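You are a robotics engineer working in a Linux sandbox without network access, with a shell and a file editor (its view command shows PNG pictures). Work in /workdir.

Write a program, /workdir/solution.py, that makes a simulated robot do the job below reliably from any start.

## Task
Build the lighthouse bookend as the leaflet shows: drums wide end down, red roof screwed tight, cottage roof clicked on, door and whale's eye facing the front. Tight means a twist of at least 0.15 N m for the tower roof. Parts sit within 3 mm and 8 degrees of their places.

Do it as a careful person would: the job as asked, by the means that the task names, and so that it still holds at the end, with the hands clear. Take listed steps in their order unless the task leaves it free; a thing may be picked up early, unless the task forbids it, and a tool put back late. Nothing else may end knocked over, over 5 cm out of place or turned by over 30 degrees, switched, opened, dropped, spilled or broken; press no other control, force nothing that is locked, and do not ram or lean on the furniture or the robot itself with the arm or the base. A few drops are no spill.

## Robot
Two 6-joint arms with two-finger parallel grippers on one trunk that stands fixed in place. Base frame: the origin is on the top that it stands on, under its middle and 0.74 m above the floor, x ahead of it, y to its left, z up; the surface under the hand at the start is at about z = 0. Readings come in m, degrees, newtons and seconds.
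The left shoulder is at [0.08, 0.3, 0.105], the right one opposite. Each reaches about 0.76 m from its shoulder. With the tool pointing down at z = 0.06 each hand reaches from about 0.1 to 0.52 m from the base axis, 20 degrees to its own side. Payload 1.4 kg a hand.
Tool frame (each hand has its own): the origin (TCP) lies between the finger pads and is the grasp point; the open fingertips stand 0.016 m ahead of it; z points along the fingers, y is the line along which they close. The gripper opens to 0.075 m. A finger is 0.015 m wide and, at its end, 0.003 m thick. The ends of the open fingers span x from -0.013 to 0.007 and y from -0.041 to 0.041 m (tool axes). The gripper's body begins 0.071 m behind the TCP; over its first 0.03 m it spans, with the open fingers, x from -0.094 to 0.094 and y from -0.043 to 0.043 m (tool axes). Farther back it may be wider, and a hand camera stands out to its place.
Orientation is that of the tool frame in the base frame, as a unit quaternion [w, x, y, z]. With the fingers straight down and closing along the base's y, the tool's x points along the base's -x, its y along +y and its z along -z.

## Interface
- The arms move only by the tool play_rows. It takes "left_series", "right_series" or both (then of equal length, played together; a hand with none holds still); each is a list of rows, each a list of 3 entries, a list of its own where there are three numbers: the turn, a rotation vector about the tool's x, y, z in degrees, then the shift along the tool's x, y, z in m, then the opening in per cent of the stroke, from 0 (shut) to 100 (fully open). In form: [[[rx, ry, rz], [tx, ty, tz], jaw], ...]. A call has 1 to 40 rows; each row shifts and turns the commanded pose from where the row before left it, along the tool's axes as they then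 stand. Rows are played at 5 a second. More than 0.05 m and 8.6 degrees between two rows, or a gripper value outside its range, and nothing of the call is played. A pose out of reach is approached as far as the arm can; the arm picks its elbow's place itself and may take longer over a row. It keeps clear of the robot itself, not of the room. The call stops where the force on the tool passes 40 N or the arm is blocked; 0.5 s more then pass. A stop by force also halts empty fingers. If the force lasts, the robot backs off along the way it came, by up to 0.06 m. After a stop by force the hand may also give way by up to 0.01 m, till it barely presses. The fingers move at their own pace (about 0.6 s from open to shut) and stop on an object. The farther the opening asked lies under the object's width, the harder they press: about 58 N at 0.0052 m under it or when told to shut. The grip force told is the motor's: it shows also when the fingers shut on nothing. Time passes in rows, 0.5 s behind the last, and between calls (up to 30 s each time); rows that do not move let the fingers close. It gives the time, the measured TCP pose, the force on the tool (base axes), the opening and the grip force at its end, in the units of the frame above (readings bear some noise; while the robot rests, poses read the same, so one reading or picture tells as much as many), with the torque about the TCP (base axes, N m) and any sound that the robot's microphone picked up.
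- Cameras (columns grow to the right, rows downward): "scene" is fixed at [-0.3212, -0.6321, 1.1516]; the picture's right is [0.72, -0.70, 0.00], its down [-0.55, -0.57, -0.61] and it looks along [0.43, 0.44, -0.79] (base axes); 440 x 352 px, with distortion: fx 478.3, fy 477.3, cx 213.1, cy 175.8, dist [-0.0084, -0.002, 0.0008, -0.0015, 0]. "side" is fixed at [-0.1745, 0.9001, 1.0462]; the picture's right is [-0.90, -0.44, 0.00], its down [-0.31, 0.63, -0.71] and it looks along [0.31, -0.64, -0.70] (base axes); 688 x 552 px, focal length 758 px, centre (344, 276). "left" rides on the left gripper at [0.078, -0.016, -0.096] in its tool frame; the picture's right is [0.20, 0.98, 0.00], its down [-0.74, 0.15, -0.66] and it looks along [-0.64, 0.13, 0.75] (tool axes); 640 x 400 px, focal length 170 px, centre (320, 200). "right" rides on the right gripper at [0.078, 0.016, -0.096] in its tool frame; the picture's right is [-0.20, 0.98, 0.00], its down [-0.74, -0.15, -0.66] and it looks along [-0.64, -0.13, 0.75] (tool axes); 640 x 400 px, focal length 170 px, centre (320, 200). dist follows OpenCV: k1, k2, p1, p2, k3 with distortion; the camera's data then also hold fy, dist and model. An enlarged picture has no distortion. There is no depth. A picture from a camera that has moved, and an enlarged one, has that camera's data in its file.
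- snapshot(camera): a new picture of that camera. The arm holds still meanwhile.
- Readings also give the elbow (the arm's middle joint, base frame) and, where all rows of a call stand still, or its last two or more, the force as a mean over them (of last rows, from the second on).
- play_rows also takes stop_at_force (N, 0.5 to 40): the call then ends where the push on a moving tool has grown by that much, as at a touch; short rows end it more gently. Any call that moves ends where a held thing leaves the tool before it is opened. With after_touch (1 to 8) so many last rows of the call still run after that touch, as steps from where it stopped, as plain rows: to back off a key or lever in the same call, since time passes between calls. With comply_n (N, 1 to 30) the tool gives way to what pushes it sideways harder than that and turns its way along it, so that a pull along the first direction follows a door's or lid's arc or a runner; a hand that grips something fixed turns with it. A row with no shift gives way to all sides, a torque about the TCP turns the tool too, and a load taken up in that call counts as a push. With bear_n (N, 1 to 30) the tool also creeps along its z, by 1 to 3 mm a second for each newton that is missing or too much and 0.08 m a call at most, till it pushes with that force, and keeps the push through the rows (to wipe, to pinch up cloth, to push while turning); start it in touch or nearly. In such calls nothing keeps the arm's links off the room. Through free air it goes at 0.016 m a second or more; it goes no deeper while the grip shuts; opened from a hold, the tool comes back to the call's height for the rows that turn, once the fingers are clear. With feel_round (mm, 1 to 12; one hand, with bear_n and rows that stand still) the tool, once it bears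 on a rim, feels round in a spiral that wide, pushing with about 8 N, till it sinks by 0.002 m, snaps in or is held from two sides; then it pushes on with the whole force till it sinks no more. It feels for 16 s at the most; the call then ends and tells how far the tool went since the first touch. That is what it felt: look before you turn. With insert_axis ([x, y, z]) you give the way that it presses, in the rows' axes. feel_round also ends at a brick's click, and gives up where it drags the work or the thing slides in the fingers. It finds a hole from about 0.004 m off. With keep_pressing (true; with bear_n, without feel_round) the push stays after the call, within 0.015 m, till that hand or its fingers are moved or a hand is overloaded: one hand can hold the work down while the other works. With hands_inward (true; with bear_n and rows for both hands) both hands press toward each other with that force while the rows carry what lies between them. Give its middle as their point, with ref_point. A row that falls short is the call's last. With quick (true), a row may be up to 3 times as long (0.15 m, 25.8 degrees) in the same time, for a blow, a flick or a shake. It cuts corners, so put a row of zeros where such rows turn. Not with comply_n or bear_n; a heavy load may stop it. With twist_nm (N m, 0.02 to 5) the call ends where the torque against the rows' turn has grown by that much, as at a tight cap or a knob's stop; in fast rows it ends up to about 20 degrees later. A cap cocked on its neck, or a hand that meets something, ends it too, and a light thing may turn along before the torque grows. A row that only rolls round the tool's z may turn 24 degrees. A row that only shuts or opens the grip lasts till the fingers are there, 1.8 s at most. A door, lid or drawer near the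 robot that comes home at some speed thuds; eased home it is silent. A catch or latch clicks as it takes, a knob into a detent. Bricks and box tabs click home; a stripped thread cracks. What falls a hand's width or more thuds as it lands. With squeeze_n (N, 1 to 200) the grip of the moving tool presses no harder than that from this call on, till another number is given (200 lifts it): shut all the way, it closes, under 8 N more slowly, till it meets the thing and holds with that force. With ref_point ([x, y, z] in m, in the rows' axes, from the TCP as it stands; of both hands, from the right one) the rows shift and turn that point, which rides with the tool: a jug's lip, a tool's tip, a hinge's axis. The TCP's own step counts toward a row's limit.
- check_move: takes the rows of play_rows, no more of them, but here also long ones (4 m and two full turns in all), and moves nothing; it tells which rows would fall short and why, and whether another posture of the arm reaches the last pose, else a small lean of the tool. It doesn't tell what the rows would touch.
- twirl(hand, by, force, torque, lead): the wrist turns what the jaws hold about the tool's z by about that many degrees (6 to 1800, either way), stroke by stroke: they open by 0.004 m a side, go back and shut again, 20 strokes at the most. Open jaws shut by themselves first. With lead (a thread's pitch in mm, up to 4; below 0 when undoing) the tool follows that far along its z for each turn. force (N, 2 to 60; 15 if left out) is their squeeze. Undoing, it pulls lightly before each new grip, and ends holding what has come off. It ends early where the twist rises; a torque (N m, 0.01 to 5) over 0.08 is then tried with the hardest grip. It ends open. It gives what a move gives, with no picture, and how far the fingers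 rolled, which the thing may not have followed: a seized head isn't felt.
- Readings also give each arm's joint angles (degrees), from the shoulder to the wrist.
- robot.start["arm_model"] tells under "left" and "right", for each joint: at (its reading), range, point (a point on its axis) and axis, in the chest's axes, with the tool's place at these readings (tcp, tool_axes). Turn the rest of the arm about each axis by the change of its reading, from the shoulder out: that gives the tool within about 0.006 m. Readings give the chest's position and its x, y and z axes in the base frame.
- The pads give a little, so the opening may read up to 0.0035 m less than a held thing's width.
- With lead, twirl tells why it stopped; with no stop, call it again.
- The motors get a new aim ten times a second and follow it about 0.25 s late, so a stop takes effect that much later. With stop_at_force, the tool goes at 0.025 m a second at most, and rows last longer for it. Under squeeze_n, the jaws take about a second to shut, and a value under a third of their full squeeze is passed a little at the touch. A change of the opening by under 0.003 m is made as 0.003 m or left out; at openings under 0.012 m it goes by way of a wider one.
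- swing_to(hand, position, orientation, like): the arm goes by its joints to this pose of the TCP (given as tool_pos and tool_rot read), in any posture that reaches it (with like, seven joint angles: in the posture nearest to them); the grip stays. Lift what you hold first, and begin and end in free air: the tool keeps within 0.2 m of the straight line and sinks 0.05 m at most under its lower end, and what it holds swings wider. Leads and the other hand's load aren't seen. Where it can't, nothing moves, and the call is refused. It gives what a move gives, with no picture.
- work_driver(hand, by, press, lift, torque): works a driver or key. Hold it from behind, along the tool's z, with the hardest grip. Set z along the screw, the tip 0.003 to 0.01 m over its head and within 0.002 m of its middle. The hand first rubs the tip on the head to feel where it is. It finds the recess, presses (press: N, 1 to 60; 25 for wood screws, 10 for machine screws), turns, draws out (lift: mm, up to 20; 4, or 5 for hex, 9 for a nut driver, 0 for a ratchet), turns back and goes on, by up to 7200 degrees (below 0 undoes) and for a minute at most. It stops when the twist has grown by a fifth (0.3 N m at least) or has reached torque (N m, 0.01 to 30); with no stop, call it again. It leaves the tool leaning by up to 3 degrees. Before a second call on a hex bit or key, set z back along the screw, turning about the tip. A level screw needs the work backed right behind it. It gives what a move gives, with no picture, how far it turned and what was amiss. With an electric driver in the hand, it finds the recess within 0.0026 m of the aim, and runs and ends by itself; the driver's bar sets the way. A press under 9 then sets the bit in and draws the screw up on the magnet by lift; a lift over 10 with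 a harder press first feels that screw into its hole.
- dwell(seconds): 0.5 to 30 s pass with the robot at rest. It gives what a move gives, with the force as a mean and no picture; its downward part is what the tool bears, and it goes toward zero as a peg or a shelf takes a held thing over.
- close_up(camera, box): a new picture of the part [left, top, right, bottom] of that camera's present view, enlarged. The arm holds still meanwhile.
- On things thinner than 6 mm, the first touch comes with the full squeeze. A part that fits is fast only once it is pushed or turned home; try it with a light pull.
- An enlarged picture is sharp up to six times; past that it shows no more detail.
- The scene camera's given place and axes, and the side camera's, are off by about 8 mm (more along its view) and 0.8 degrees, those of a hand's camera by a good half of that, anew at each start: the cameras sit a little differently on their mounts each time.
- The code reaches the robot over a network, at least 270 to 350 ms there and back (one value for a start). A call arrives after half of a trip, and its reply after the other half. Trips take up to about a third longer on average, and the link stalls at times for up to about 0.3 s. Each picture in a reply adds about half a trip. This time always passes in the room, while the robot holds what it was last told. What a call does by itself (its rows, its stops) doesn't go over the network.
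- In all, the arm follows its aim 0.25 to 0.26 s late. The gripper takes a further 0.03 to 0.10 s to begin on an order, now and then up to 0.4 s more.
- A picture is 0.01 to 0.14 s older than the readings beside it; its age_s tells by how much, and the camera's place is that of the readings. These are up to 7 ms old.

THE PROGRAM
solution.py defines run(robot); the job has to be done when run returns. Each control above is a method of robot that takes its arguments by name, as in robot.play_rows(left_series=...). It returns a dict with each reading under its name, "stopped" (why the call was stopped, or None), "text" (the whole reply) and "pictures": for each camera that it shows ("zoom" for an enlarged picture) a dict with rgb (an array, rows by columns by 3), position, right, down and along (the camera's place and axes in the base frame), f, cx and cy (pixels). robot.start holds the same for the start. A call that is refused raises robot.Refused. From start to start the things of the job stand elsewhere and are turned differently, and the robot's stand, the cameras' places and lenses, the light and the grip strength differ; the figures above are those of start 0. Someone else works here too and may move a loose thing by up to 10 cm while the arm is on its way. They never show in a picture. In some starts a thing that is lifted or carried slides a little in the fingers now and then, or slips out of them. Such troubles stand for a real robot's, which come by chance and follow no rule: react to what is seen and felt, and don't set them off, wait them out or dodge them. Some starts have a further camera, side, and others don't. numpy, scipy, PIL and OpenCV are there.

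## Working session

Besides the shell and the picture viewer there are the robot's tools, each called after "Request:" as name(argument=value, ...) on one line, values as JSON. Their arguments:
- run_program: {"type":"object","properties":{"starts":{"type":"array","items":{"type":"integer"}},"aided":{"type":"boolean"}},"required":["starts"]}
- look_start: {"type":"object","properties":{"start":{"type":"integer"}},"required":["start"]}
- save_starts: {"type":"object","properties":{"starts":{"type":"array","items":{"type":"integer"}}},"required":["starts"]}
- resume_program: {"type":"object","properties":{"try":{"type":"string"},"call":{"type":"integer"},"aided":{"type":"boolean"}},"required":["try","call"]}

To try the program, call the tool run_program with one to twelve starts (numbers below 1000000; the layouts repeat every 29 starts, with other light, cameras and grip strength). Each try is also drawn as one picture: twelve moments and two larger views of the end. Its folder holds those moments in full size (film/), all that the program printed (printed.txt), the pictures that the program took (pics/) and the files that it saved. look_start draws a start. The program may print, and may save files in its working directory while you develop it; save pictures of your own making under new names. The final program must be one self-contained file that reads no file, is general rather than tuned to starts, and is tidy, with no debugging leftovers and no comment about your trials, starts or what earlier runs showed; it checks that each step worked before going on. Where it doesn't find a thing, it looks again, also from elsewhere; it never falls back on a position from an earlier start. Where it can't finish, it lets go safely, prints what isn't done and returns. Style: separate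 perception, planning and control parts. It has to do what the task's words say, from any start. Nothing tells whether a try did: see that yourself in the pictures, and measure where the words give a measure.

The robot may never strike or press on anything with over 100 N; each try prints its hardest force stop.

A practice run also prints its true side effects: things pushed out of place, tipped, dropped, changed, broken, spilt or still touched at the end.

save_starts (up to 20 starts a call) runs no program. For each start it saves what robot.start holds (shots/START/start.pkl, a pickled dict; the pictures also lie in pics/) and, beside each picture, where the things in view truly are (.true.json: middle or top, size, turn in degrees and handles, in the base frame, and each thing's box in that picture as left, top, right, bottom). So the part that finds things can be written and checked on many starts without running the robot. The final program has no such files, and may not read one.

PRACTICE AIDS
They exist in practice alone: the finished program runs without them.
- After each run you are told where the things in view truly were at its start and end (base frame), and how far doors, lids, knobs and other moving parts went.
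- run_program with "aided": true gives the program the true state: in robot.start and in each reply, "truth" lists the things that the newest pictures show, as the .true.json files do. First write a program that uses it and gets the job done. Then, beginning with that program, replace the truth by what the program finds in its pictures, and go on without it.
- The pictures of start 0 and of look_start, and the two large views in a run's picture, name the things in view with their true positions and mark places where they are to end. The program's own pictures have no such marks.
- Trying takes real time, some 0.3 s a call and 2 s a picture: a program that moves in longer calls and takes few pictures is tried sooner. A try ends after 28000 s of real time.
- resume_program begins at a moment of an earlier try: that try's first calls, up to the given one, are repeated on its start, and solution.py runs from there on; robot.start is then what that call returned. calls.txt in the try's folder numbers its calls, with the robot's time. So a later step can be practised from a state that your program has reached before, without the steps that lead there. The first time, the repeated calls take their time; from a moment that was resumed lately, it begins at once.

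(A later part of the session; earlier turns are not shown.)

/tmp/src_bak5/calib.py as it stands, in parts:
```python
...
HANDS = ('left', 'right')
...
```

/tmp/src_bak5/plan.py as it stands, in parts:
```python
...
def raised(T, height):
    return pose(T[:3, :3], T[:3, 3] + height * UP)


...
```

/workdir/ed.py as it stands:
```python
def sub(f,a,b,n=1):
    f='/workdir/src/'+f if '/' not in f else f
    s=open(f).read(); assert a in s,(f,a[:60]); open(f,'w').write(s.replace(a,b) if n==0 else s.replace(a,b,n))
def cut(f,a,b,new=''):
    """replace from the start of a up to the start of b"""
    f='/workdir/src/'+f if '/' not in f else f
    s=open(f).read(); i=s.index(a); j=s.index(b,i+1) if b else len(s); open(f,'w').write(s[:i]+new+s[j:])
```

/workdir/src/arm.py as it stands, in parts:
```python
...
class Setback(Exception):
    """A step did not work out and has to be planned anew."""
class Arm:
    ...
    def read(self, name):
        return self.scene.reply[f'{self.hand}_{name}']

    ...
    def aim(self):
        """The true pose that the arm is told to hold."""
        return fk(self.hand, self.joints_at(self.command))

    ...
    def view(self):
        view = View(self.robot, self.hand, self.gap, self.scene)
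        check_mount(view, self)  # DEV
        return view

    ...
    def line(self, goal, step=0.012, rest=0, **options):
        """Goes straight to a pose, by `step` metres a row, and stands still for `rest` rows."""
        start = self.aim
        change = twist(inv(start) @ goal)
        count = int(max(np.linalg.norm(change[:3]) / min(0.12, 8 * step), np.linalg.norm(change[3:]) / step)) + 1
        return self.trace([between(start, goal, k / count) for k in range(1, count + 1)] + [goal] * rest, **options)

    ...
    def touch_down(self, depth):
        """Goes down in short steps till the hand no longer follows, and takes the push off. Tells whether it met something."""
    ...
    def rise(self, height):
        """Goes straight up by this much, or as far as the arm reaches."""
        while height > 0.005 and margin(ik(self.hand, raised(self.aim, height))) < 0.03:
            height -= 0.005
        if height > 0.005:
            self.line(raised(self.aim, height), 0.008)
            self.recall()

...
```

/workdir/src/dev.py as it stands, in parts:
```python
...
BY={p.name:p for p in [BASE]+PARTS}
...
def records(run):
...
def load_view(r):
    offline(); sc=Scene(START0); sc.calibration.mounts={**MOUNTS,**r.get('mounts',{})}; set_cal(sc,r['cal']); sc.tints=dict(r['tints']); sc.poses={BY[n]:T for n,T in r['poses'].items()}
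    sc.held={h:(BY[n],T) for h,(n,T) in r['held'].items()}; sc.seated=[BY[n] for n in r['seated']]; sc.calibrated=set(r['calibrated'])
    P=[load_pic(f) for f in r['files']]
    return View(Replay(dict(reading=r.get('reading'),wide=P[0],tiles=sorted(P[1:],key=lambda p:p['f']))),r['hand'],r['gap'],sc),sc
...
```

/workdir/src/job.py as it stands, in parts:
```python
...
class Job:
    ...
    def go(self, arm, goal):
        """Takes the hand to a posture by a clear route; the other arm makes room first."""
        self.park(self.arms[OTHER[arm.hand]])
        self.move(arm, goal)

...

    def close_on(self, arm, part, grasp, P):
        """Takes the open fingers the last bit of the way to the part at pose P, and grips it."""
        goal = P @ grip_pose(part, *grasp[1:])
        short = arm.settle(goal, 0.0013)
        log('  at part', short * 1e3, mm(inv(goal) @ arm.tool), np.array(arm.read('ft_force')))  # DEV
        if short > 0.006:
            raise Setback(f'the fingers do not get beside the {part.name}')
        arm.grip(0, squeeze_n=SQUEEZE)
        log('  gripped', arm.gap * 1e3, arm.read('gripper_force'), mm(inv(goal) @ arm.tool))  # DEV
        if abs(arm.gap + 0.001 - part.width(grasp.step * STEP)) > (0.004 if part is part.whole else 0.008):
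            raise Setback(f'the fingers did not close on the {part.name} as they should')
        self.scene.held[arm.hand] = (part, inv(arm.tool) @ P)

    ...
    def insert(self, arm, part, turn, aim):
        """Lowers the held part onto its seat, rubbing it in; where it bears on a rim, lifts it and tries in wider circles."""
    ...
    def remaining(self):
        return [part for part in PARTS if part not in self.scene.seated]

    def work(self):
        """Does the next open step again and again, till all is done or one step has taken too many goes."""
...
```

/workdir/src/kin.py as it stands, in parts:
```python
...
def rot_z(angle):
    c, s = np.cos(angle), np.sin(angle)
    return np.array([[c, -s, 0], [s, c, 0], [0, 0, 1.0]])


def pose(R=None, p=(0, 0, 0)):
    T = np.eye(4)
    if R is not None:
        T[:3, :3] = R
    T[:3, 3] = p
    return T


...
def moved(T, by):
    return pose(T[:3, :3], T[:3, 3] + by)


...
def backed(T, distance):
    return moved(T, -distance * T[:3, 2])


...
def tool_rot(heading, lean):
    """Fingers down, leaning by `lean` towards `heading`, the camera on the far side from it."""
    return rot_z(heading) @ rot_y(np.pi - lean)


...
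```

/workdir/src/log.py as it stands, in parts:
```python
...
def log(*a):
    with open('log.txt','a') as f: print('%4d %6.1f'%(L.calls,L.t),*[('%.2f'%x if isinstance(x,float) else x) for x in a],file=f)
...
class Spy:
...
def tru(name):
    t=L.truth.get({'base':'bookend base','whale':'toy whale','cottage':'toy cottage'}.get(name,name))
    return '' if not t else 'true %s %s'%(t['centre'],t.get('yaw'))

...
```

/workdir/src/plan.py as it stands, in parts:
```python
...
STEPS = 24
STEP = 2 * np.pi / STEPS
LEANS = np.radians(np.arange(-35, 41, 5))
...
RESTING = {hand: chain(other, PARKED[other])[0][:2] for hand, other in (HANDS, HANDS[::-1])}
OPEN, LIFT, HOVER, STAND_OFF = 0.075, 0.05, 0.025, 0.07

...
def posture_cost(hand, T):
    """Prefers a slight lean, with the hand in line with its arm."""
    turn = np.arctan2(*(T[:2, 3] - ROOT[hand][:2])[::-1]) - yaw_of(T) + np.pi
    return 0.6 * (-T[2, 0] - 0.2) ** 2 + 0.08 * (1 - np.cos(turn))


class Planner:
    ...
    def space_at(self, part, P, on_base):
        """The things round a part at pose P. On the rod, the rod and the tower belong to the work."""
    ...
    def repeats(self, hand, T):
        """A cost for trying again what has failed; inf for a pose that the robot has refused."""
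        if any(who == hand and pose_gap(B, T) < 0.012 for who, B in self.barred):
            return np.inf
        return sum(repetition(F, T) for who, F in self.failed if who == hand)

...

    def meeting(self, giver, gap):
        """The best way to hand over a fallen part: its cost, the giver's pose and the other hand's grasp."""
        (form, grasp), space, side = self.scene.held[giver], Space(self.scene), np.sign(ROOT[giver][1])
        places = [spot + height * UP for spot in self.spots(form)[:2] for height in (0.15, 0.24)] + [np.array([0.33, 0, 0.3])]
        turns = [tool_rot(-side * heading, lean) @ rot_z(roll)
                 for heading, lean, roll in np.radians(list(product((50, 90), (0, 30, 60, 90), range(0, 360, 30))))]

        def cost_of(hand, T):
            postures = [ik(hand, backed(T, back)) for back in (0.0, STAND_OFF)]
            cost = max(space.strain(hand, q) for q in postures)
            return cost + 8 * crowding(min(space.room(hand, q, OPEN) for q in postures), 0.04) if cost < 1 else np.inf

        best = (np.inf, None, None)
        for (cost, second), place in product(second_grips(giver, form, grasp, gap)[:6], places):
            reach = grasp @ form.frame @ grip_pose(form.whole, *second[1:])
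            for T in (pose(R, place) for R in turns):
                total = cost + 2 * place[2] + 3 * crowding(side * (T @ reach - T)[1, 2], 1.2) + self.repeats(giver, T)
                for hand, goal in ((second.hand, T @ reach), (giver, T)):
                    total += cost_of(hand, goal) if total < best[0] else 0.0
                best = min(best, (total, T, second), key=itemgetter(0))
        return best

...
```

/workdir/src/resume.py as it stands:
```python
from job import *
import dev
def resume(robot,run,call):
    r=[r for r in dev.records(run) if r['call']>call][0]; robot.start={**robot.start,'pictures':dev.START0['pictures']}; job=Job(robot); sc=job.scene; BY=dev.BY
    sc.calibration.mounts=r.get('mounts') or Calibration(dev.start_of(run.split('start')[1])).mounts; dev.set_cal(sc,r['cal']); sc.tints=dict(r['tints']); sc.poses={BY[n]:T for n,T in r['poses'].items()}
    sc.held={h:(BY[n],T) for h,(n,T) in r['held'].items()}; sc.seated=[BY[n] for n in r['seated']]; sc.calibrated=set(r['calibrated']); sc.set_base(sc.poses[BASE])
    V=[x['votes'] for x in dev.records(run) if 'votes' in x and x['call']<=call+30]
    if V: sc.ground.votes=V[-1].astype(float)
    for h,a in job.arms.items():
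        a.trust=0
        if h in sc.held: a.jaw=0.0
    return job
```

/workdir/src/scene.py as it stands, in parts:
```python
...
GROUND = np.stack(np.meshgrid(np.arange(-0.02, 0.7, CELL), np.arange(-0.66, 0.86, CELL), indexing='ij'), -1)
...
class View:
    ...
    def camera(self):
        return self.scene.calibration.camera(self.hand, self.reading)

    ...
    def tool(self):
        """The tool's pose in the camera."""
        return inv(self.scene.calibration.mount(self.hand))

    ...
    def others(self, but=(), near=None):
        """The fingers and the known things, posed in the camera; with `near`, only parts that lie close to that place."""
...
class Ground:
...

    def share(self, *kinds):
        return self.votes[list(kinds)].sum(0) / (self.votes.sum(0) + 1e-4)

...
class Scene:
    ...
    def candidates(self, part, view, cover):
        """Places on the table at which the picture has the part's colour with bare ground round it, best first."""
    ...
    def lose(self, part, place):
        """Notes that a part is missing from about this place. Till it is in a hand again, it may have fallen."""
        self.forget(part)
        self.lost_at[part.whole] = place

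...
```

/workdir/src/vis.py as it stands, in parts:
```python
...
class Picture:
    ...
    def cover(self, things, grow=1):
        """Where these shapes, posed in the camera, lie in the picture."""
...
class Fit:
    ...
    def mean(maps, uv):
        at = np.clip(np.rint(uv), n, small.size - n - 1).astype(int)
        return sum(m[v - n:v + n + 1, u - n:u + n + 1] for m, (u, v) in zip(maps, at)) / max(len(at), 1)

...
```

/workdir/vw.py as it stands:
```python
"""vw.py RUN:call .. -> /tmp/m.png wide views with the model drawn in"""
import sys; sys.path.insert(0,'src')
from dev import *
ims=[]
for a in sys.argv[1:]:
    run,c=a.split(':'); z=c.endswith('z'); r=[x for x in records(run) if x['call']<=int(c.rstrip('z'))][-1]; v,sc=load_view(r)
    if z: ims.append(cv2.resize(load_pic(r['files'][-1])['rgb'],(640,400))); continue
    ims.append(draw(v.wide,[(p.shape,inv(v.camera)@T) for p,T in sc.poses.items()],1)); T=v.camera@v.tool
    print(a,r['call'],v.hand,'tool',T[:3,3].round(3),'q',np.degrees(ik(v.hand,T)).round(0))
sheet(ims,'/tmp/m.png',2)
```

```bash
cd /workdir; W=150 N=14 ./sm 052 | grep -v "stop HARNESS\|did not get through"; ls runs/052_start105/film; python vw.py 052_start105:150 052_start105:165 052_start106:1200 052_start106:1230
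```

```text
== 052_start103 picks 17 aims 62 strokes 12 end 1089 1452.2
 177  210.4 LOST cottage 0.00 true [0.355, 0.103, 0.018] 139.0
 178  211.8 HUNT cottage [0.28 0.22 0.  ]
 472  569.4 LOST cottage roof 0.00 true [0.493, 0.277, 0.011] -22.0
 473  570.8 HUNT cottage roof [0.41 0.27 0.  ]
== 052_start104 picks 16 aims 67 strokes 12 end 1057 1546.7
 276  352.6 LOST cottage 0.00 true [0.157, -0.282, 0.017] -20.0
 277  354.1 HUNT cottage [ 0.33 -0.23  0.  ]
 446  583.4 SETBACK the rock disc is no longer under the hand
 590  822.7 LOST large white drum 0.00 true [0.354, 0.088, 0.018] -91.0
 591  824.4 HUNT large white drum [ 0.37 -0.    0.  ]
== 052_start105 picks 2 aims 0 strokes 0 end  236  271.1
 142  186.1 LOST whale 0.00 true [0.247, 0.347, 0.006] 90.0
 143  187.5 HUNT whale [0.3 0.3 0. ]
 171  208.7 SETBACK the whale cannot be reached
 171  208.7 HUNT whale [0.25 0.34 0.  ]
 183  220.4 SETBACK the whale cannot be reached
 183  220.4 HUNT whale [0.25 0.34 0.  ]
 191  230.5 SETBACK the whale cannot be reached
 191  230.5 HUNT whale [0.25 0.34 0.  ]
 201  238.6 SETBACK the whale cannot be reached
 201  238.6 HUNT whale [0.25 0.34 0.  ]
 210  247.2 SETBACK the whale cannot be reached
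 210  247.2 HUNT whale [0.25 0.34 0.  ]
== 052_start106 picks 15 aims 62 strokes 0 end 2123 2565.3
 115  157.1 LOST whale 0.00 true [0.393, -0.209, 0.006] 179.0
 116  158.6 HUNT whale [ 0.29 -0.11  0.  ]
 291  412.3 LOST whale 0.00 true [0.161, -0.191, 0.006] 160.0
 292  413.8 HUNT whale [ 0.26 -0.1   0.  ]
 559  796.2 LOST cottage roof 0.00 true [0.307, -0.282, 0.017] 60.0
 560  797.6 HUNT cottage roof [ 0.29 -0.24  0.  ]
 680  966.0 SETBACK the cottage roof does not go onto its seat
== 052_start107 picks 17 aims 66 strokes 11 end 1051 1496.4
 176  220.4 LOST cottage 0.00 true [0.271, 0.083, 0.023] 128.0
 177  222.1 HUNT cottage [0.28 0.12 0.  ]
 230  275.9    stop stopped in row 7 (left hand): the held thing left the tool; the commanded pose is now the measured one []
 230  275.9 SETBACK the cottage has slipped from the fingers
 232  278.2 LOST cottage 0.00 true [0.273, 0.087, 0.023] 127.0
 233  279.7 HUNT cottage [0.27 0.09 0.  ]
 520  696.3 LOST large white drum 0.00 true [0.201, 0.57, 0.018] 167.0
 521  697.7 HUNT large white drum [0.29 0.46 0.  ]
== 052_start108 picks 17 aims 70 strokes 12 end 1039 1501.2
 272  392.0 LOST cottage roof 0.00 true [0.121, -0.118, 0.011] 78.0
 273  393.5 HUNT cottage roof [ 0.13 -0.14  0.  ]
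 516  748.4 LOST small red drum 0.00 true [0.307, 0.144, 0.016] -145.0
 517  750.2 HUNT small red drum [0.29 0.12 0.  ]
 701 1010.7 HUNT gallery disc [0.07 0.31 0.01]
00_0s.png
01_16s.png
02_36s.png
03_59s.png
04_82s.png
05_101s.png
06_121s.png
07_148s.png
08_180s.png
09_212s.png
10_250s.png
11_281s.png
052_start105:150 146 left tool [0.32 0.29 0.1 ] q [  4. -15.  35.  51. -21.  45.]
052_start105:165 162 left tool [0.3  0.32 0.1 ] q [  6.  -7.  24.  71.  14. -83.]
052_start106:1200 1193 right tool [ 0.21 -0.46  0.24] q [-35. -25.  10.  84.   0. -90.]
052_start106:1230 1221 left tool [0.21 0.18 0.1 ] q [-40. -20.  36.  65. -11.  49.]
```

View /tmp/m.png

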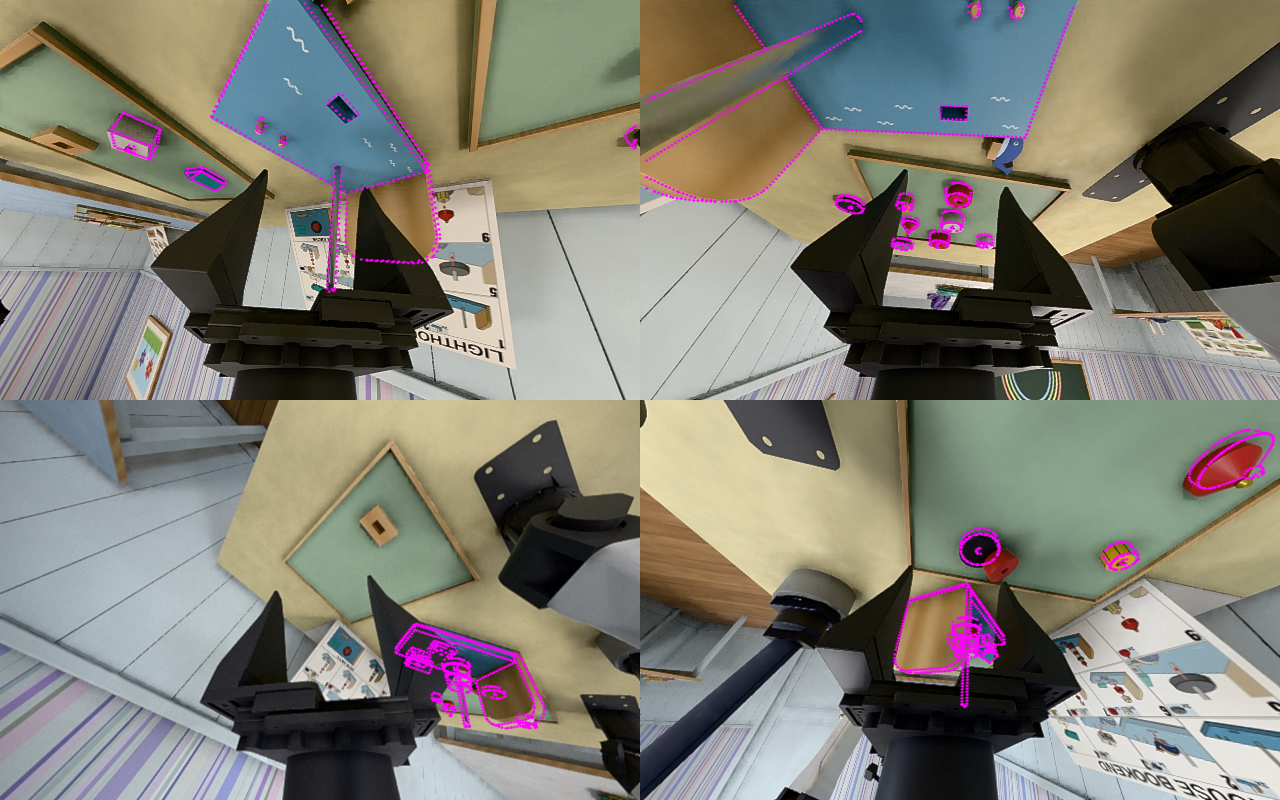

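```bash
cd /workdir && grep -n "LOST small" runs/052_start106/log.txt; W=130 ./lg 052_start106 | awk '/LOST small/{f=1} f' | head -48; cat src/shapes.py
```

```text
330: 935 1343.6 LOST small red drum 0.00 true [0.266, 0.149, 0.024] -24.0
 935 1343.6 LOST small red drum 0.00 true [0.266, 0.149, 0.024] -24.0
 936 1345.1 HUNT small red drum [0.21 0.2 0. ]
 940 1348.0 survey left True None [-0.83 0.55 -0.75 -1.62 3.47 6.18] [-12.14 -9.59 1.69]
 943 1348.0 forms small red drum 0.69 [0.17 0.21 0.18]
 946 1348.0 forms small red drum 0.24 [0.19 0.26 0.22]
 950 1358.1 survey left True 0.83 [-0.86 0.55 -0.8 -1.58 3.49 6.15] [-12.13 -9.48 1.5 ]
 953 1358.1 forms small red drum 0.24 [0.13 0.3 0.21]
 956 1358.1 forms small red drum 0.25 [0.1 0.27 0.16]
 960 1358.1 near small red drum 0.17 0.13 [-1.4 -3.1 0.1 deg | -8.1 5.5 -17.6 mm]
 960 1358.1 SEAT small red drum 0.83 0.09 [-1.4 -3.1 0.1 deg | -8.1 5.5 -17.6 mm] true [0.266, 0.149, 0.024] -24.0
 964 1370.2 survey left True None [-0.86 0.55 -0.8 -1.58 3.49 6.15] [-12.13 -9.48 1.5 ]
 967 1370.2 forms small red drum 0.25 [0.21 0.32 0.15]
 973 1379.2 survey left True None [-0.86 0.55 -0.8 -1.58 3.49 6.15] [-12.13 -9.48 1.5 ]
 976 1379.2 forms small red drum 0.21 [0.2 0.31 0.29]
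 982 1389.4 survey left True 0.98 [-0.85 0.55 -0.79 -1.59 3.49 6.15] [-12.13 -9.5 1.54]
 985 1389.4 forms small red drum 0.36 [0.26 0.32 0.23]
 988 1389.4 forms small red drum 0.73 [0.17 0.29 0.17]
 989 1389.4 near small red drum 0.05 0.10 [-0.1 0.1 -0.0 deg | 0.3 -0.1 0.6 mm]
 989 1389.4 SEAT small red drum 0.98 0.03 [-0.1 0.1 -0.0 deg | 0.3 -0.1 0.6 mm] true [0.266, 0.149, 0.024] -24.0
 993 1400.7 survey left True 0.82 [-0.85 0.54 -0.77 -1.6 3.48 6.15] [-12.12 -9.54 1.54]
 996 1400.7 forms small red drum 0.36 [0.23 0.4 0.3 ]
 999 1400.7 forms small red drum 0.60 [0.33 0.39 0.38]
1001 1400.7 near small red drum 0.10 0.12 [-0.1 0.3 -0.0 deg | 0.8 0.5 -0.5 mm]
1001 1400.7 SEAT small red drum 0.82 0.05 [-0.1 0.3 -0.0 deg | 0.8 0.5 -0.5 mm] true [0.266, 0.149, 0.024] -24.0
1005 1411.4 survey left True 0.83 [-0.85 0.54 -0.77 -1.6 3.48 6.14] [-12.1 -9.64 1.58]
1008 1411.4 forms small red drum 0.36 [0.22 0.34 0.21]
1011 1411.4 forms small red drum 0.74 [0.09 0.18 0.1 ]
1012 1411.4 near small red drum 0.04 0.11 [-0.2 0.4 -0.0 deg | 0.1 -0.1 0.3 mm]
1012 1411.4 SEAT small red drum 0.83 0.02 [-0.2 0.4 -0.0 deg | 0.1 -0.1 0.3 mm] true [0.266, 0.149, 0.024] -24.0
1016 1421.5 survey left True 0.93 [-0.87 0.55 -0.8 -1.53 3.48 6.11] [-12.01 -9.74 1.53]
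1018 1421.5 near small red drum 0.16 0.17 [0.5 -0.3 0.0 deg | -0.1 0.2 0.1 mm]
1018 1421.5 SEAT small red drum 0.93 0.08 [0.5 -0.3 0.0 deg | -0.1 0.2 0.1 mm] true [0.266, 0.149, 0.024] -24.0
1022 1430.0 survey left True None [-0.87 0.55 -0.8 -1.53 3.48 6.11] [-12.01 -9.74 1.53]
1026 1436.3 survey right True 0.90 [-0.22 -0.11 -0.3 2.42 -0.08 -0.44] [ 9.12 -1.71 -4.21]
1029 1436.3 forms small red drum 0.57 [0.21 0.3 0.17]
1032 1436.3 forms small red drum 0.60 [0.23 0.32 0.21]
1033 1436.3 near small red drum 0.16 0.16 [0.4 0.2 -0.0 deg | -0.1 0.7 0.7 mm]
1033 1436.3 SEAT small red drum 0.90 0.08 [0.4 0.2 -0.0 deg | -0.1 0.7 0.7 mm] true [0.266, 0.149, 0.024] -24.0
1037 1447.6 survey right True 0.84 [-0.21 -0.12 -0.34 2.47 -0.08 -0.45] [ 9.13 -1.73 -4.45]
1040 1447.6 forms small red drum 0.54 [0.16 0.23 0.12]
1042 1447.6 near small red drum 0.08 0.16 [0.5 -0.8 -0.0 deg | 0.1 -0.7 2.6 mm]
1042 1447.6 SEAT small red drum 0.84 0.04 [0.5 -0.8 -0.0 deg | 0.1 -0.7 2.6 mm] true [0.266, 0.149, 0.024] -24.0
1046 1456.6 survey right True 0.85 [-0.21 -0.12 -0.29 2.42 -0.07 -0.44] [ 9.11 -1.81 -4.29]
1049 1456.6 forms small red drum 0.55 [0.15 0.25 0.23]
1052 1456.6 forms small red drum 0.67 [0.72 0.57 0.27]
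1053 1456.6 near small red drum 0.12 0.14 [-0.1 1.8 -0.0 deg | -0.6 -0.1 0.2 mm]
1053 1456.6 SEAT small red drum 0.85 0.06 [-0.1 1.8 -0.0 deg | -0.6 -0.1 0.2 mm] true [0.266, 0.149, 0.024] -24.0
1057 1466.7 survey right True 0.82 [-0.22 -0.15 -0.25 2.41 -0.06 -0.4 ] [ 8.63 -1.9 -4.37]
from solid import *

MM = 0.001
FRONT = np.array([0.0, -1.0, 0.0])

# The base's own frame: x along it with the upright at -x, the front at -y, the origin under its middle.
DECK, ROD_TOP = 0.024, 0.166
ROD, SLOT, PEGS = np.array([-0.022, 0.018]), np.array([0.040, -0.038]), np.array([0.066, 0.026])
TRAY_FLOOR = 0.006


def base_shape(rod=True):
    arc = [(side * (30 + 30 * np.cos(a)), 100.4 + 30 * np.sin(a)) for side in (-1, 1) for a in np.linspace(0, np.pi / 2, 7)]
    return Shape([
        box((-0.0965, 0.112), (-0.06, 0.06), (0.0064, DECK), 'sea'),
        box((-0.1116, 0.1116), (-0.0596, 0.0596), (0.0018, 0.0064), 'plain'),
        slab(np.array(arc + [(-60, 6.4), (60, 6.4)]) * MM, 0, (-0.112, -0.0965), 'wood'),
        *[lathe([(0.004, DECK), (0.004, ROD_TOP - 0.003), (0.002, ROD_TOP - 0.0005)], 'plain', ROD, 20)] * rod,
        box(SLOT[0] + [-0.0122, 0.0122], SLOT[1] + [-0.0062, 0.0062], (DECK, DECK + 5e-5), 'plain', decal=UP),
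        *[lathe([(0.003, DECK), (0.003, DECK + 0.0113)], 'wood', PEGS + [dx, 0], 20) for dx in (-0.012, 0.012)]])


def ring_shape(material, foot, top, height, bevel=0.0006):
    profile = [(foot - bevel, 0), (foot, bevel), (top, height - bevel), (top - bevel, height)]
    return Shape([lathe(profile, material, sides=40),
                  lathe([(0.0043, -5e-5), (0.0043, height + 5e-5)], 'plain', sides=20, decal=UP)])


def tower_roof_shape():
    return Shape([lathe([(0.0165, 0), (0.0166, 0.0104)], 'red', sides=40),
                  lathe([(0.0166, 0.0104), (0.0021, 0.0255)], 'red', sides=40),
                  lathe([(0.0033, 0.0255), (0.0033, 0.0275), (0.002, 0.0307), (0.0005, 0.0316)], 'plain', sides=16)])


def cottage_shape():
    wall = (-0.01605, -0.016)
    return Shape([box((-0.022, 0.022), (-0.016, 0.016), (0, 0.0258), 'white'),
                  lathe([(0.003, 0.0258), (0.003, 0.0323)], 'wood', sides=20),
                  box((-0.005, 0.005), wall, (0.0004, 0.0188), 'green', decal=FRONT),
                  *[box((side * 0.009, side * 0.0171), wall, (0.0107, 0.0198), 'navy', decal=FRONT) for side in (-1, 1)]])


def cottage_roof_shape():
    return Shape([box((-0.025, 0.025), (-0.0191, 0.0191), (0, 0.0085), 'teal'),
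                  slab([(-0.0191, 0.0085), (0.0191, 0.0085), (0, 0.0218)], 0, (-0.025, 0.025), 'teal')])


def whale_shape(bare=False):
    """Origin under the middle of the tenon, which shows only if it is bare; tail towards +x, painted side towards -y."""
    body = [(-27.4, 12), (-28.1, 16.9), (-27.4, 22.8), (-24.8, 28.1), (-19.2, 33.1), (-12.8, 35.9), (-5.9, 36.5), (1, 35.8),
            (6.9, 32.9), (11.1, 29.5), (15.6, 22.3), (16.5, 12)]
    stem = [(12.6, 12), (19.8, 12), (26.9, 30.4), (21.6, 30.4), (15.6, 22.3)]
    fluke = [(21.6, 30.4), (26.9, 30.4), (32.9, 37.8), (15.7, 37.8)]
    belly = [(-27.4, 12), (-27.4, 14.5), (-20, 16.6), (-10, 17.2), (0, 15.8), (8.4, 12)]
    eye = [(-16.3 + 2.45 * np.cos(a), 25.9 + 2.45 * np.sin(a)) for a in np.arange(14) * np.pi / 7]
    pieces = [np.array(piece) * MM for piece in (body, stem, fluke)]
    return Shape([*[slab(piece, 1, (-0.00605, 0.00605), 'wood') for piece in pieces],
                  *[slab(piece, 1, (-0.00609, -0.00605), 'navy', edges=False) for piece in pieces],
                  slab(np.array(belly) * MM, 1, (-0.00613, -0.00605), 'plain', edges=False),
                  slab(np.array(eye) * MM, 1, (-0.00613, -0.00605), 'plain', decal=FRONT),
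                  box((-0.012, 0.012), (-0.006, 0.006), (0, 0.012), 'wood', edges=bare)])


@lru_cache(maxsize=None)
def finger_shape(gap_mm):
    """Both fingers in the tool frame. A section is z, x from, x to, the inner face's offset and the thickness."""
    sections = np.array([(16, -0.4, 5.7, 0.4, 2.4), (14.8, -5.8, 6.4, 0, 3.0), (-11.7, -29.1, 6.4, 0.8, 6.7),
                         (-50, -73.4, 6.2, 4.7, 18.8), (-64, -90, 6.2, 5.5, 20)])
    solids = []
    for side in (-1, 1):
        corners = [[(x, side * (gap_mm / 2 + inner + t), z) for x in (x0, x1) for t in (0, thick)]
                   for z, x0, x1, inner, thick in sections]
        solids += [Solid(np.vstack(corners[a:b]) * MM, 'black', edges=a < 3) for a, b in ((0, 3), (2, 4), (3, 5))]
    return Shape(solids)


class Part:
    """A piece of the kit. Its frame has z up and its origin under its middle.

    seat: its origin on the finished base; turns: how many ways round it fits (0 for any);
    widths: across and along it, where it may be pinched; tips: the height of the fingertips on it.
    Its `forms` are the ways it may rest, upright or fallen. Each is a Part, with the `whole` upright one at its `frame`.
    """

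    def __init__(self, name, shape, colours, seat, turns, widths, tips):
        self.name, self.shape, self.colours = name, shape, colours
        self.seat, self.turns, self.widths, self.tips = pose(None, seat), turns, widths, tips
        self.height = shape.points[:, 2].max()
        self.radius = np.hypot(*shape.points[:, :2].T).max()
        self.middle = np.array([0, 0, self.height / 2])
        self.whole, self.frame, self.forms = self, np.eye(4), [self]

    def may_tip(self, angles, pinch, width, turn=np.eye(3), solids=None):
        """Adds the forms that are turned so and then tipped about y by these angles, to be pinched along y at a point."""
        for angle in angles:
            R = rot_y(np.radians(angle)) @ turn
            frame = pose(R, -at_height(R[:2] @ pinch, (self.shape.points @ R[2]).min()))
            shape = Shape([solid.placed(frame) for solid in solids or self.shape.solids])
            tips = max(0.002, apply(frame, pinch)[2] - 0.005)
            form = Part(self.name, shape, self.colours, [0, 0, 0], int(angle != 180), [width, 0.0], tips)
            form.whole, form.frame = self, frame
            self.forms.append(form)

    def width(self, heading):
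        """The width between the fingers of a hand with this heading, or 0 where it can't be pinched so."""
        quarters = heading / (np.pi / 2)
        if not self.turns:
            return self.widths[0]
        return self.widths[round(quarters) % 2] if abs(quarters - round(quarters)) < 0.1 else 0.0

    def symmetry(self, steps):
        """The turns that leave it as it is, in so many steps to the circle."""
        return range(0, steps, steps // self.turns if self.turns else 1)


def tower_parts():
    parts, level = [], DECK
    for name, colour, foot, top, height, bevel in [
            ('rock disc', 'grey', 28, 27, 14, 0.9), ('large red drum', 'red', 25, 22.75, 24, 0.6),
            ('large white drum', 'white', 22.75, 20.5, 24, 0.6), ('small red drum', 'red', 20.5, 18.75, 20, 0.6),
            ('small white drum', 'white', 18.75, 17, 20, 0.6), ('gallery disc', 'black', 23, 23, 11, 0.6),
            ('lantern drum', 'yellow', 13, 13, 20, 0.6)]:
        shape = ring_shape(colour, foot * MM, top * MM, height * MM, bevel * MM)
        parts.append(Part(name, shape, [colour], [*ROD, level], 0, [(foot + top) * MM], max(2.5, height / 2 - 4) * MM))
        lying = 90 + np.degrees(np.arctan2(foot - top, height))
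        parts[-1].may_tip([lying] + [180] * (foot > top), parts[-1].middle, (foot + top) * MM)
        level += height * MM
    return parts, Part('tower roof', tower_roof_shape(), ['red'], [*ROD, level], 0, [0.033], 0.002)


BASE = Part('base', base_shape(), ['sea'], [0, 0, 0], 1, None, None)
WHALE = Part('whale', whale_shape(), ['wood', 'navy'], [*SLOT, DECK - 0.012], 1, [0.012, 0.0], 0.018)
WHALE_IN_STAND = Shape([*WHALE.shape.solids, box((-0.03, 0.03), (-0.018, 0.018), (-0.002, 0.012), 'wood')])
COTTAGE = Part('cottage', cottage_shape(), ['white'], [*PEGS, DECK], 1, [0.032, 0.044], 0.009)
COTTAGE_ROOF = Part('cottage roof', cottage_roof_shape(), ['teal'], [*PEGS, DECK + 0.026], 2, [0.038, 0.050], 0.002)
RINGS, TOWER_ROOF = tower_parts()
PARTS = [WHALE, COTTAGE, COTTAGE_ROOF, *RINGS, TOWER_ROOF]
ACROSS = rot_z(np.pi / 2)
WHALE.may_tip([90, -90], [-0.0024, 0, 0.0207], 0.048, ACROSS @ rot_y(np.radians(-21)), whale_shape(bare=True).solids)
COTTAGE.may_tip([90, 153], [0, 0, 0.011], 0.044, ACROSS, COTTAGE.shape.solids[:2])
COTTAGE.may_tip([90, 161], [0, 0, 0.011], 0.032, solids=COTTAGE.shape.solids[:2])
COTTAGE_ROOF.may_tip([145], [0, 0, 0.007], 0.050, ACROSS)
COTTAGE_ROOF.may_tip([90], [-0.008, 0, 0.003], 0.038)
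TOWER_ROOF.may_tip([90, 126], [0, 0, 0.005], 0.033)


@lru_cache(maxsize=None)
def built_shape(seated, rod=True):
    """The base with these parts on it."""
    return Shape(base_shape(rod).solids + [solid.placed(part.seat) for part in seated for solid in part.shape.solids])
```

```bash
cd /workdir && grep -n " 208\.\| 209\.\| 21[0-9]\." runs/052_start105/calls.txt | head -14; grep " 134[3-9]\." runs/052_start106/calls.txt; python - <<'E'
from ed import *
sub('plan.py','''    def meeting(self, giver, gap):''','''    def dragging(self, part, top):
        """The best way to draw a part onto open ground with the fingertips on its top: a cost, the hand, its pose, the shift."""
        space = self.space_at(part, pose(None, top), False)
        shifts = 0.04 * np.array([rot_z(step * STEP)[:, 0] for step in range(STEPS)])
        ways = top[:2] + np.array([0.2, 0.5, 1.0])[:, None, None] * shifts[:, :2]
        room = cKDTree(np.vstack([space.things, space.rims, *ROOT.values()])[:, :2]).query(ways)[0]
        scores = np.minimum(room, part.radius + 0.04).mean(0) - 0.05 * np.linalg.norm(ways[-1] - [0.33, 0.0], axis=1)
        options = []
        for k, hand, lean, step in product(scores.argsort()[-4:], self.scene.calibrated, LEANS[1::2], range(0, STEPS, 2)):
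            T = backed(pose(tool_rot(step * STEP, lean), top), FINGERTIP)
            cost = max(space.cost(hand, goal, NARROW, LIFT) for goal in (T, moved(T, shifts[k])))
            options.append((cost + posture_cost(hand, T) + self.repeats(hand, T) - 100 * scores[k], hand, T, shifts[k]))
        return min(options, key=itemgetter(0))

    def meeting(self, giver, gap):''')
sub('plan.py','OPEN, LIFT, HOVER, STAND_OFF = 0.075, 0.05, 0.025, 0.07','OPEN, NARROW, FINGERTIP = 0.075, 0.012, 0.016\nLIFT, HOVER, STAND_OFF = 0.05, 0.025, 0.07')
sub('scene.py','''    def share(self, *kinds):''','''    def wipe(self, place, radius):
        """Takes the ground round a place to be bare: what was seen there is a part."""
        near = np.linalg.norm(GROUND - place[:2], axis=2) < radius
        self.votes[:, near] = self.votes[:, near] * [[1], [1], [0]] + [[1e-3], [0], [0]]

    def share(self, *kinds):''')
sub('job.py','''    def close_on(self, arm, part, grasp, P):''','''    def drag_clear(self, part, top):
        """Draws a part that lies awkwardly a little way onto open ground, with the fingertips on its top."""
        self.scene.ground.wipe(top, part.radius + 0.02)
        cost, hand, T, shift = self.planner.dragging(part, top)
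        log('DRAG', part.name, top, cost, hand, shift, tru(part.name))  # DEV
        if cost == np.inf:
            raise Setback(f'the {part.name} cannot be reached')
        arm, self.attempt = self.arms[hand], (hand, T)
        arm.jaw = 100 * NARROW / OPEN
        self.go(arm, ik(hand, raised(T, LIFT)))
        self.scene.lose(part, top + shift)
        arm.line(raised(T, 0.016), 0.006)
        if arm.touch_down(0.035):
            arm.line(raised(arm.aim, -0.007), 0.003)
            log('  bears', np.array(arm.read('ft_force')), arm.tool[:3, 3] * 1e3)  # DEV
            arm.line(moved(arm.aim, 1.15 * shift), 0.003, rest=1)
            log('  dragged', np.array(arm.read('ft_force')), arm.tool[:3, 3] * 1e3)  # DEV
            arm.line(pose(arm.aim[:3, :3], arm.tool[:3, 3] + 0.004 * UP), 0.003)
        arm.rise(LIFT)

    def close_on(self, arm, part, grasp, P):''')
E
cat > h_drag.py <<'E'
# practice harness: drag a part, then build it in
import sys; sys.path.insert(0,'/workdir/src')
from job import *
from resume import resume
import dev
def run(robot):
    robot=Spy(robot); job=resume(robot,*CASE); sc=job.scene; job.mounted=set(HANDS); sc.clicked=COTTAGE_ROOF in sc.seated
    part=job.remaining()[0]; job.drag_clear(part,np.array(TOP)); job.arms['left'].view(); print(tru(part.name))
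    job.remaining=lambda:[p for p in [part] if p not in sc.seated]; job.tight=True; job.review=lambda:None
    job.work(); print(len(sc.seated))
E
(cat h_drag.py; echo "CASE,TOP=('052_start105',171),[0.247,0.345,0.012]") > solution.py
```

```text
162:162 208.7 s play_rows
163:163 209.1 s snapshot
164:164 209.7 s close_up
165:165 210.6 s close_up
166:166 211.3 s close_up
167:167 211.9 s close_up
168:168 213.3 s close_up
169:169 214.0 s close_up
170:170 214.7 s close_up
171:171 215.4 s close_up
172:172 215.9 s close_up
173:173 217.4 s check_move
939 1343.6 s play_rows
940 1345.1 s play_rows
941 1345.6 s check_move
942 1348.0 s play_rows
943 1348.4 s snapshot
944 1349.0 s close_up
945 1349.7 s close_up
```

Request:
resume_program(try="052_start105", call=162, aided=true)

```text
start 105: the program crashed; ended at 336 s after 124 calls; force stops 0; side effects: none; picture: runs/053_start105/film.png
truly, at the start (base frame, m): bookend base middle [0.359, 0.275, 0.083], turned -169.0 degrees; rock disc middle [0.393, 0.715, 0.007], turned -43.0 degrees; large red drum middle [0.291, 0.625, 0.018], turned 81.0 degrees; large white drum middle [0.276, 0.522, 0.018], turned -87.0 degrees; small red drum middle [0.281, 0.437, 0.016], turned -87.0 degrees; small white drum middle [0.182, 0.603, 0.016], turned -87.0 degrees; gallery disc middle [0.481, 0.54, 0.006], turned 8.0 degrees; lantern drum middle [0.368, 0.484, 0.016], turned -87.0 degrees; toy cottage middle [0.229, 0.068, 0.023], turned -80.0 degrees; toy whale middle [0.176, -0.057, 0.027], turned -108.0 degrees; tower roof middle [0.364, 0.57, 0.022], turned -87.0 degrees; cottage roof middle [0.328, 0.016, 0.017], turned 165.0 degrees; tower tray middle [0.276, 0.522, 0.006], turned -87.0 degrees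; island tray middle [0.27, -0.026, 0.01], turned -108.0 degrees
truly, at the end (base frame, m): bookend base middle [0.359, 0.275, 0.083], turned -169.0 degrees; rock disc middle [0.393, 0.715, 0.007], turned -43.0 degrees; large red drum middle [0.291, 0.625, 0.018], turned 81.0 degrees; large white drum middle [0.276, 0.522, 0.018], turned -87.0 degrees; small red drum middle [0.281, 0.437, 0.016], turned -87.0 degrees; small white drum middle [0.182, 0.603, 0.016], turned -87.0 degrees; gallery disc middle [0.481, 0.54, 0.006], turned 8.0 degrees; lantern drum middle [0.368, 0.484, 0.016], turned -87.0 degrees; toy cottage middle [0.229, 0.068, 0.023], turned -80.0 degrees; toy whale middle [0.245, 0.347, 0.006], turned 90.0 degrees; tower roof middle [0.364, 0.57, 0.022], turned -87.0 degrees; cottage roof middle [0.328, 0.016, 0.017], turned 165.0 degrees; tower tray middle [0.276, 0.522, 0.006], turned -87.0 degrees; lighthouse bookend leaflet middle [0.632, 0.218, 0.133], turned -90.0 degrees; island tray middle [0.27, -0.026, 0.01], turned -108.0 degrees
true [0.245, 0.347, 0.006] 90.0
Setback: the whale cannot be reached
Setback: the whale cannot be reached
Setback: the whale cannot be reached
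Setback: the whale cannot be reached
Setback: the whale cannot be reached
Setback: the whale cannot be reached
Setback: the whale cannot be reached
Setback: the whale cannot be reached
Setback: the whale cannot be reached
Setback: the whale cannot be reached
Traceback (most recent call last):
  File "solution.py", line 10, in run
    job.work(); print(len(sc.seated))
    ~~~~~~~~^^
  File "/workdir/src/job.py", line 529, in work
    raise Setback('a step has failed too often')
arm.Setback: a step has failed too often
```

```bash
cd /workdir && W=150 ./lg 053_start105 | grep -v "near\|check" | head -40
```

```text
 0 0.0 DRAG whale [0.25 0.34 0.01] -1.39 left [-0.04 0. 0. ] true [0.247, 0.347, 0.006] 90.0
 11 225.0 bears [-1.3 0.6 10.2] [246.87 345.55 29.37]
 12 229.2 dragged [ 1.8 -1.5 4.1] [221.93 348.18 28.75]
 15 234.1 HUNT whale [0.21 0.34 0.01]
 19 241.5 survey left True 0.92 [-0.31 0.03 0.05 -2.01 0.27 -1.07] [-6.97 2.05 2.63]
 22 241.5 forms whale 0.20 [0.64 0.18 0.9 ]
 38 241.5 SEAT whale 0.92 0.02 [-0.0 0.1 0.4 deg | -0.0 -0.1 0.1 mm] true [0.245, 0.347, 0.006] 90.0
 38 241.5 SETBACK the whale cannot be reached
 38 241.5 HUNT whale [0.24 0.34 0. ]
 41 261.0 survey left True 0.92 [-0.3 0.02 0.06 -2.02 0.24 -1.05] [-6.89 2.07 2.64]
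 44 261.0 forms whale 0.19 [0.31 0.23 0.83]
 52 261.0 SEAT whale 0.92 0.00 [-0.2 0.1 -0.0 deg | -0.1 -0.1 0.1 mm] true [0.245, 0.347, 0.006] 90.0
 52 261.0 SETBACK the whale cannot be reached
 52 261.0 HUNT whale [0.24 0.34 0. ]
 55 272.3 survey left True 0.90 [-0.3 0.01 0.07 -2.03 0.22 -1.04] [-6.83 2.1 2.63]
 58 272.3 forms whale 0.19 [0.34 0.21 0.84]
 64 272.3 SEAT whale 0.90 0.00 [-0.1 0.1 -0.0 deg | -0.0 -0.0 0.2 mm] true [0.245, 0.347, 0.006] 90.0
 64 272.3 SETBACK the whale cannot be reached
 64 272.3 HUNT whale [0.24 0.34 0. ]
 67 282.1 survey left True 0.92 [-0.29 0. 0.09 -2.04 0.2 -1.02] [-6.75 2.11 2.63]
 70 282.1 forms whale 0.19 [0.29 0.22 0.83]
 74 282.1 SEAT whale 0.92 0.00 [0.3 0.0 -0.1 deg | -0.1 0.0 0.0 mm] true [0.245, 0.347, 0.006] 90.0
 74 282.1 SETBACK the whale cannot be reached
 74 282.1 HUNT whale [0.24 0.34 0. ]
 77 291.2 survey left True 0.91 [-0.28 -0. 0.1 -2.05 0.18 -1.01] [-6.7 2.12 2.58]
 80 291.2 forms whale 0.19 [0.28 0.23 0.84]
 82 291.2 SEAT whale 0.91 0.00 [0.3 0.1 -0.1 deg | -0.0 0.0 0.1 mm] true [0.245, 0.347, 0.006] 90.0
 82 291.2 SETBACK the whale cannot be reached
 82 291.2 HUNT whale [0.24 0.34 0. ]
 85 299.0 survey left True 0.94 [-0.28 -0. 0.1 -2.05 0.17 -1.01] [-6.69 2.14 2.55]
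 88 299.0 forms whale 0.19 [0.29 0.22 0.83]
 92 299.0 SEAT whale 0.94 0.00 [0.1 -0.2 -0.1 deg | 0.1 -0.1 -0.2 mm] true [0.245, 0.347, 0.006] 90.0
 92 299.0 SETBACK the whale cannot be reached
 92 299.0 HUNT whale [0.24 0.34 0. ]
 95 308.0 survey left True 0.91 [-0.27 -0. 0.09 -2.05 0.16 -1. ] [-6.69 2.14 2.5 ]
 98 308.0 forms whale 0.18 [0.27 0.18 0.86]
 100 308.0 SEAT whale 0.91 0.00 [0.0 -0.2 -0.0 deg | 0.1 -0.0 -0.2 mm] true [0.245, 0.347, 0.006] 90.0
 100 308.0 SETBACK the whale cannot be reached
 100 308.0 HUNT whale [0.24 0.34 0. ]
 103 315.8 survey left True 0.92 [-0.26 0. 0.08 -2.05 0.14 -1. ] [-6.68 2.14 2.46]
```

```bash
cd /workdir; cat > /tmp/c.py <<'E'
import sys; sys.path.insert(0,'/workdir/src')
from dev import *
part=BY['small red drum']
for r in records('052_start106'):
    if 935<r['call']<1130:
        v,sc=load_view(r); sc.lost_at[part]=np.zeros(3); sc.poses.pop(part,None)
        loose=[p for p in PARTS if p not in sc.seated]
        a=sc.candidates(part,v,v.wide.cover(v.others(but=loose+[BASE])))
        b=sc.candidates(part,v,v.wide.cover(v.others(but=[BASE]),grow=2))
        print(r['call'],v.hand,[(np.rint(p[:2]*1e3).astype(int).tolist(),round(float(np.linalg.norm(p-v.camera[:3,3])),2)) for p in a],'|',[np.rint(p[:2]*1e3).astype(int).tolist() for p in b])
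E
python /tmp/c.py
```

```text
939 left [([395, 270], 0.33), ([620, -265], 0.69), ([280, 140], 0.23)] | [[620, -265], [280, 140], [640, -280]]
949 left [([390, 275], 0.26), ([270, 140], 0.23), ([275, 115], 0.25)] | [[280, 145], [270, 120]]
963 left [([385, 270], 0.3), ([270, 140], 0.24), ([410, 275], 0.32)] | [[275, 145]]
971 left [([280, 145], 0.21)] | [[280, 145]]
981 left [([385, 270], 0.41), ([275, 140], 0.35), ([570, -230], 0.73)] | [[280, 145], [570, -230]]
992 left [([385, 270], 0.44), ([265, 145], 0.35), ([550, -195], 0.59)] | [[280, 150], [550, -195]]
1004 left [([385, 275], 0.38), ([275, 145], 0.35), ([565, -230], 0.73)] | [[275, 145], [565, -230]]
1015 left [([385, 275], 0.47)] | []
1021 left [] | []
1025 right [([575, -150], 0.57), ([600, -145], 0.59)] | [[575, -150], [600, -145]]
1036 right [([555, -175], 0.53)] | [[560, -175]]
1045 right [([565, -150], 0.54), ([395, 255], 0.66)] | [[565, -150]]
1056 right [([540, -135], 0.64), ([270, 130], 0.72)] | [[540, -135], [275, 130]]
1069 right [] | []
1073 left [([400, 270], 0.33), ([625, -275], 0.7), ([275, 140], 0.23)] | [[625, -275], [275, 140], [605, -260]]
1084 left [([390, 265], 0.26), ([265, 140], 0.23), ([270, 115], 0.25)] | [[275, 130]]
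1098 left [([385, 270], 0.3), ([270, 140], 0.24), ([410, 275], 0.32)] | [[280, 140]]
1106 left [([280, 145], 0.21), ([265, 165], 0.2)] | [[280, 145]]
1120 left [([385, 270], 0.41), ([270, 140], 0.35), ([575, -235], 0.73)] | [[280, 140], [575, -235]]
```

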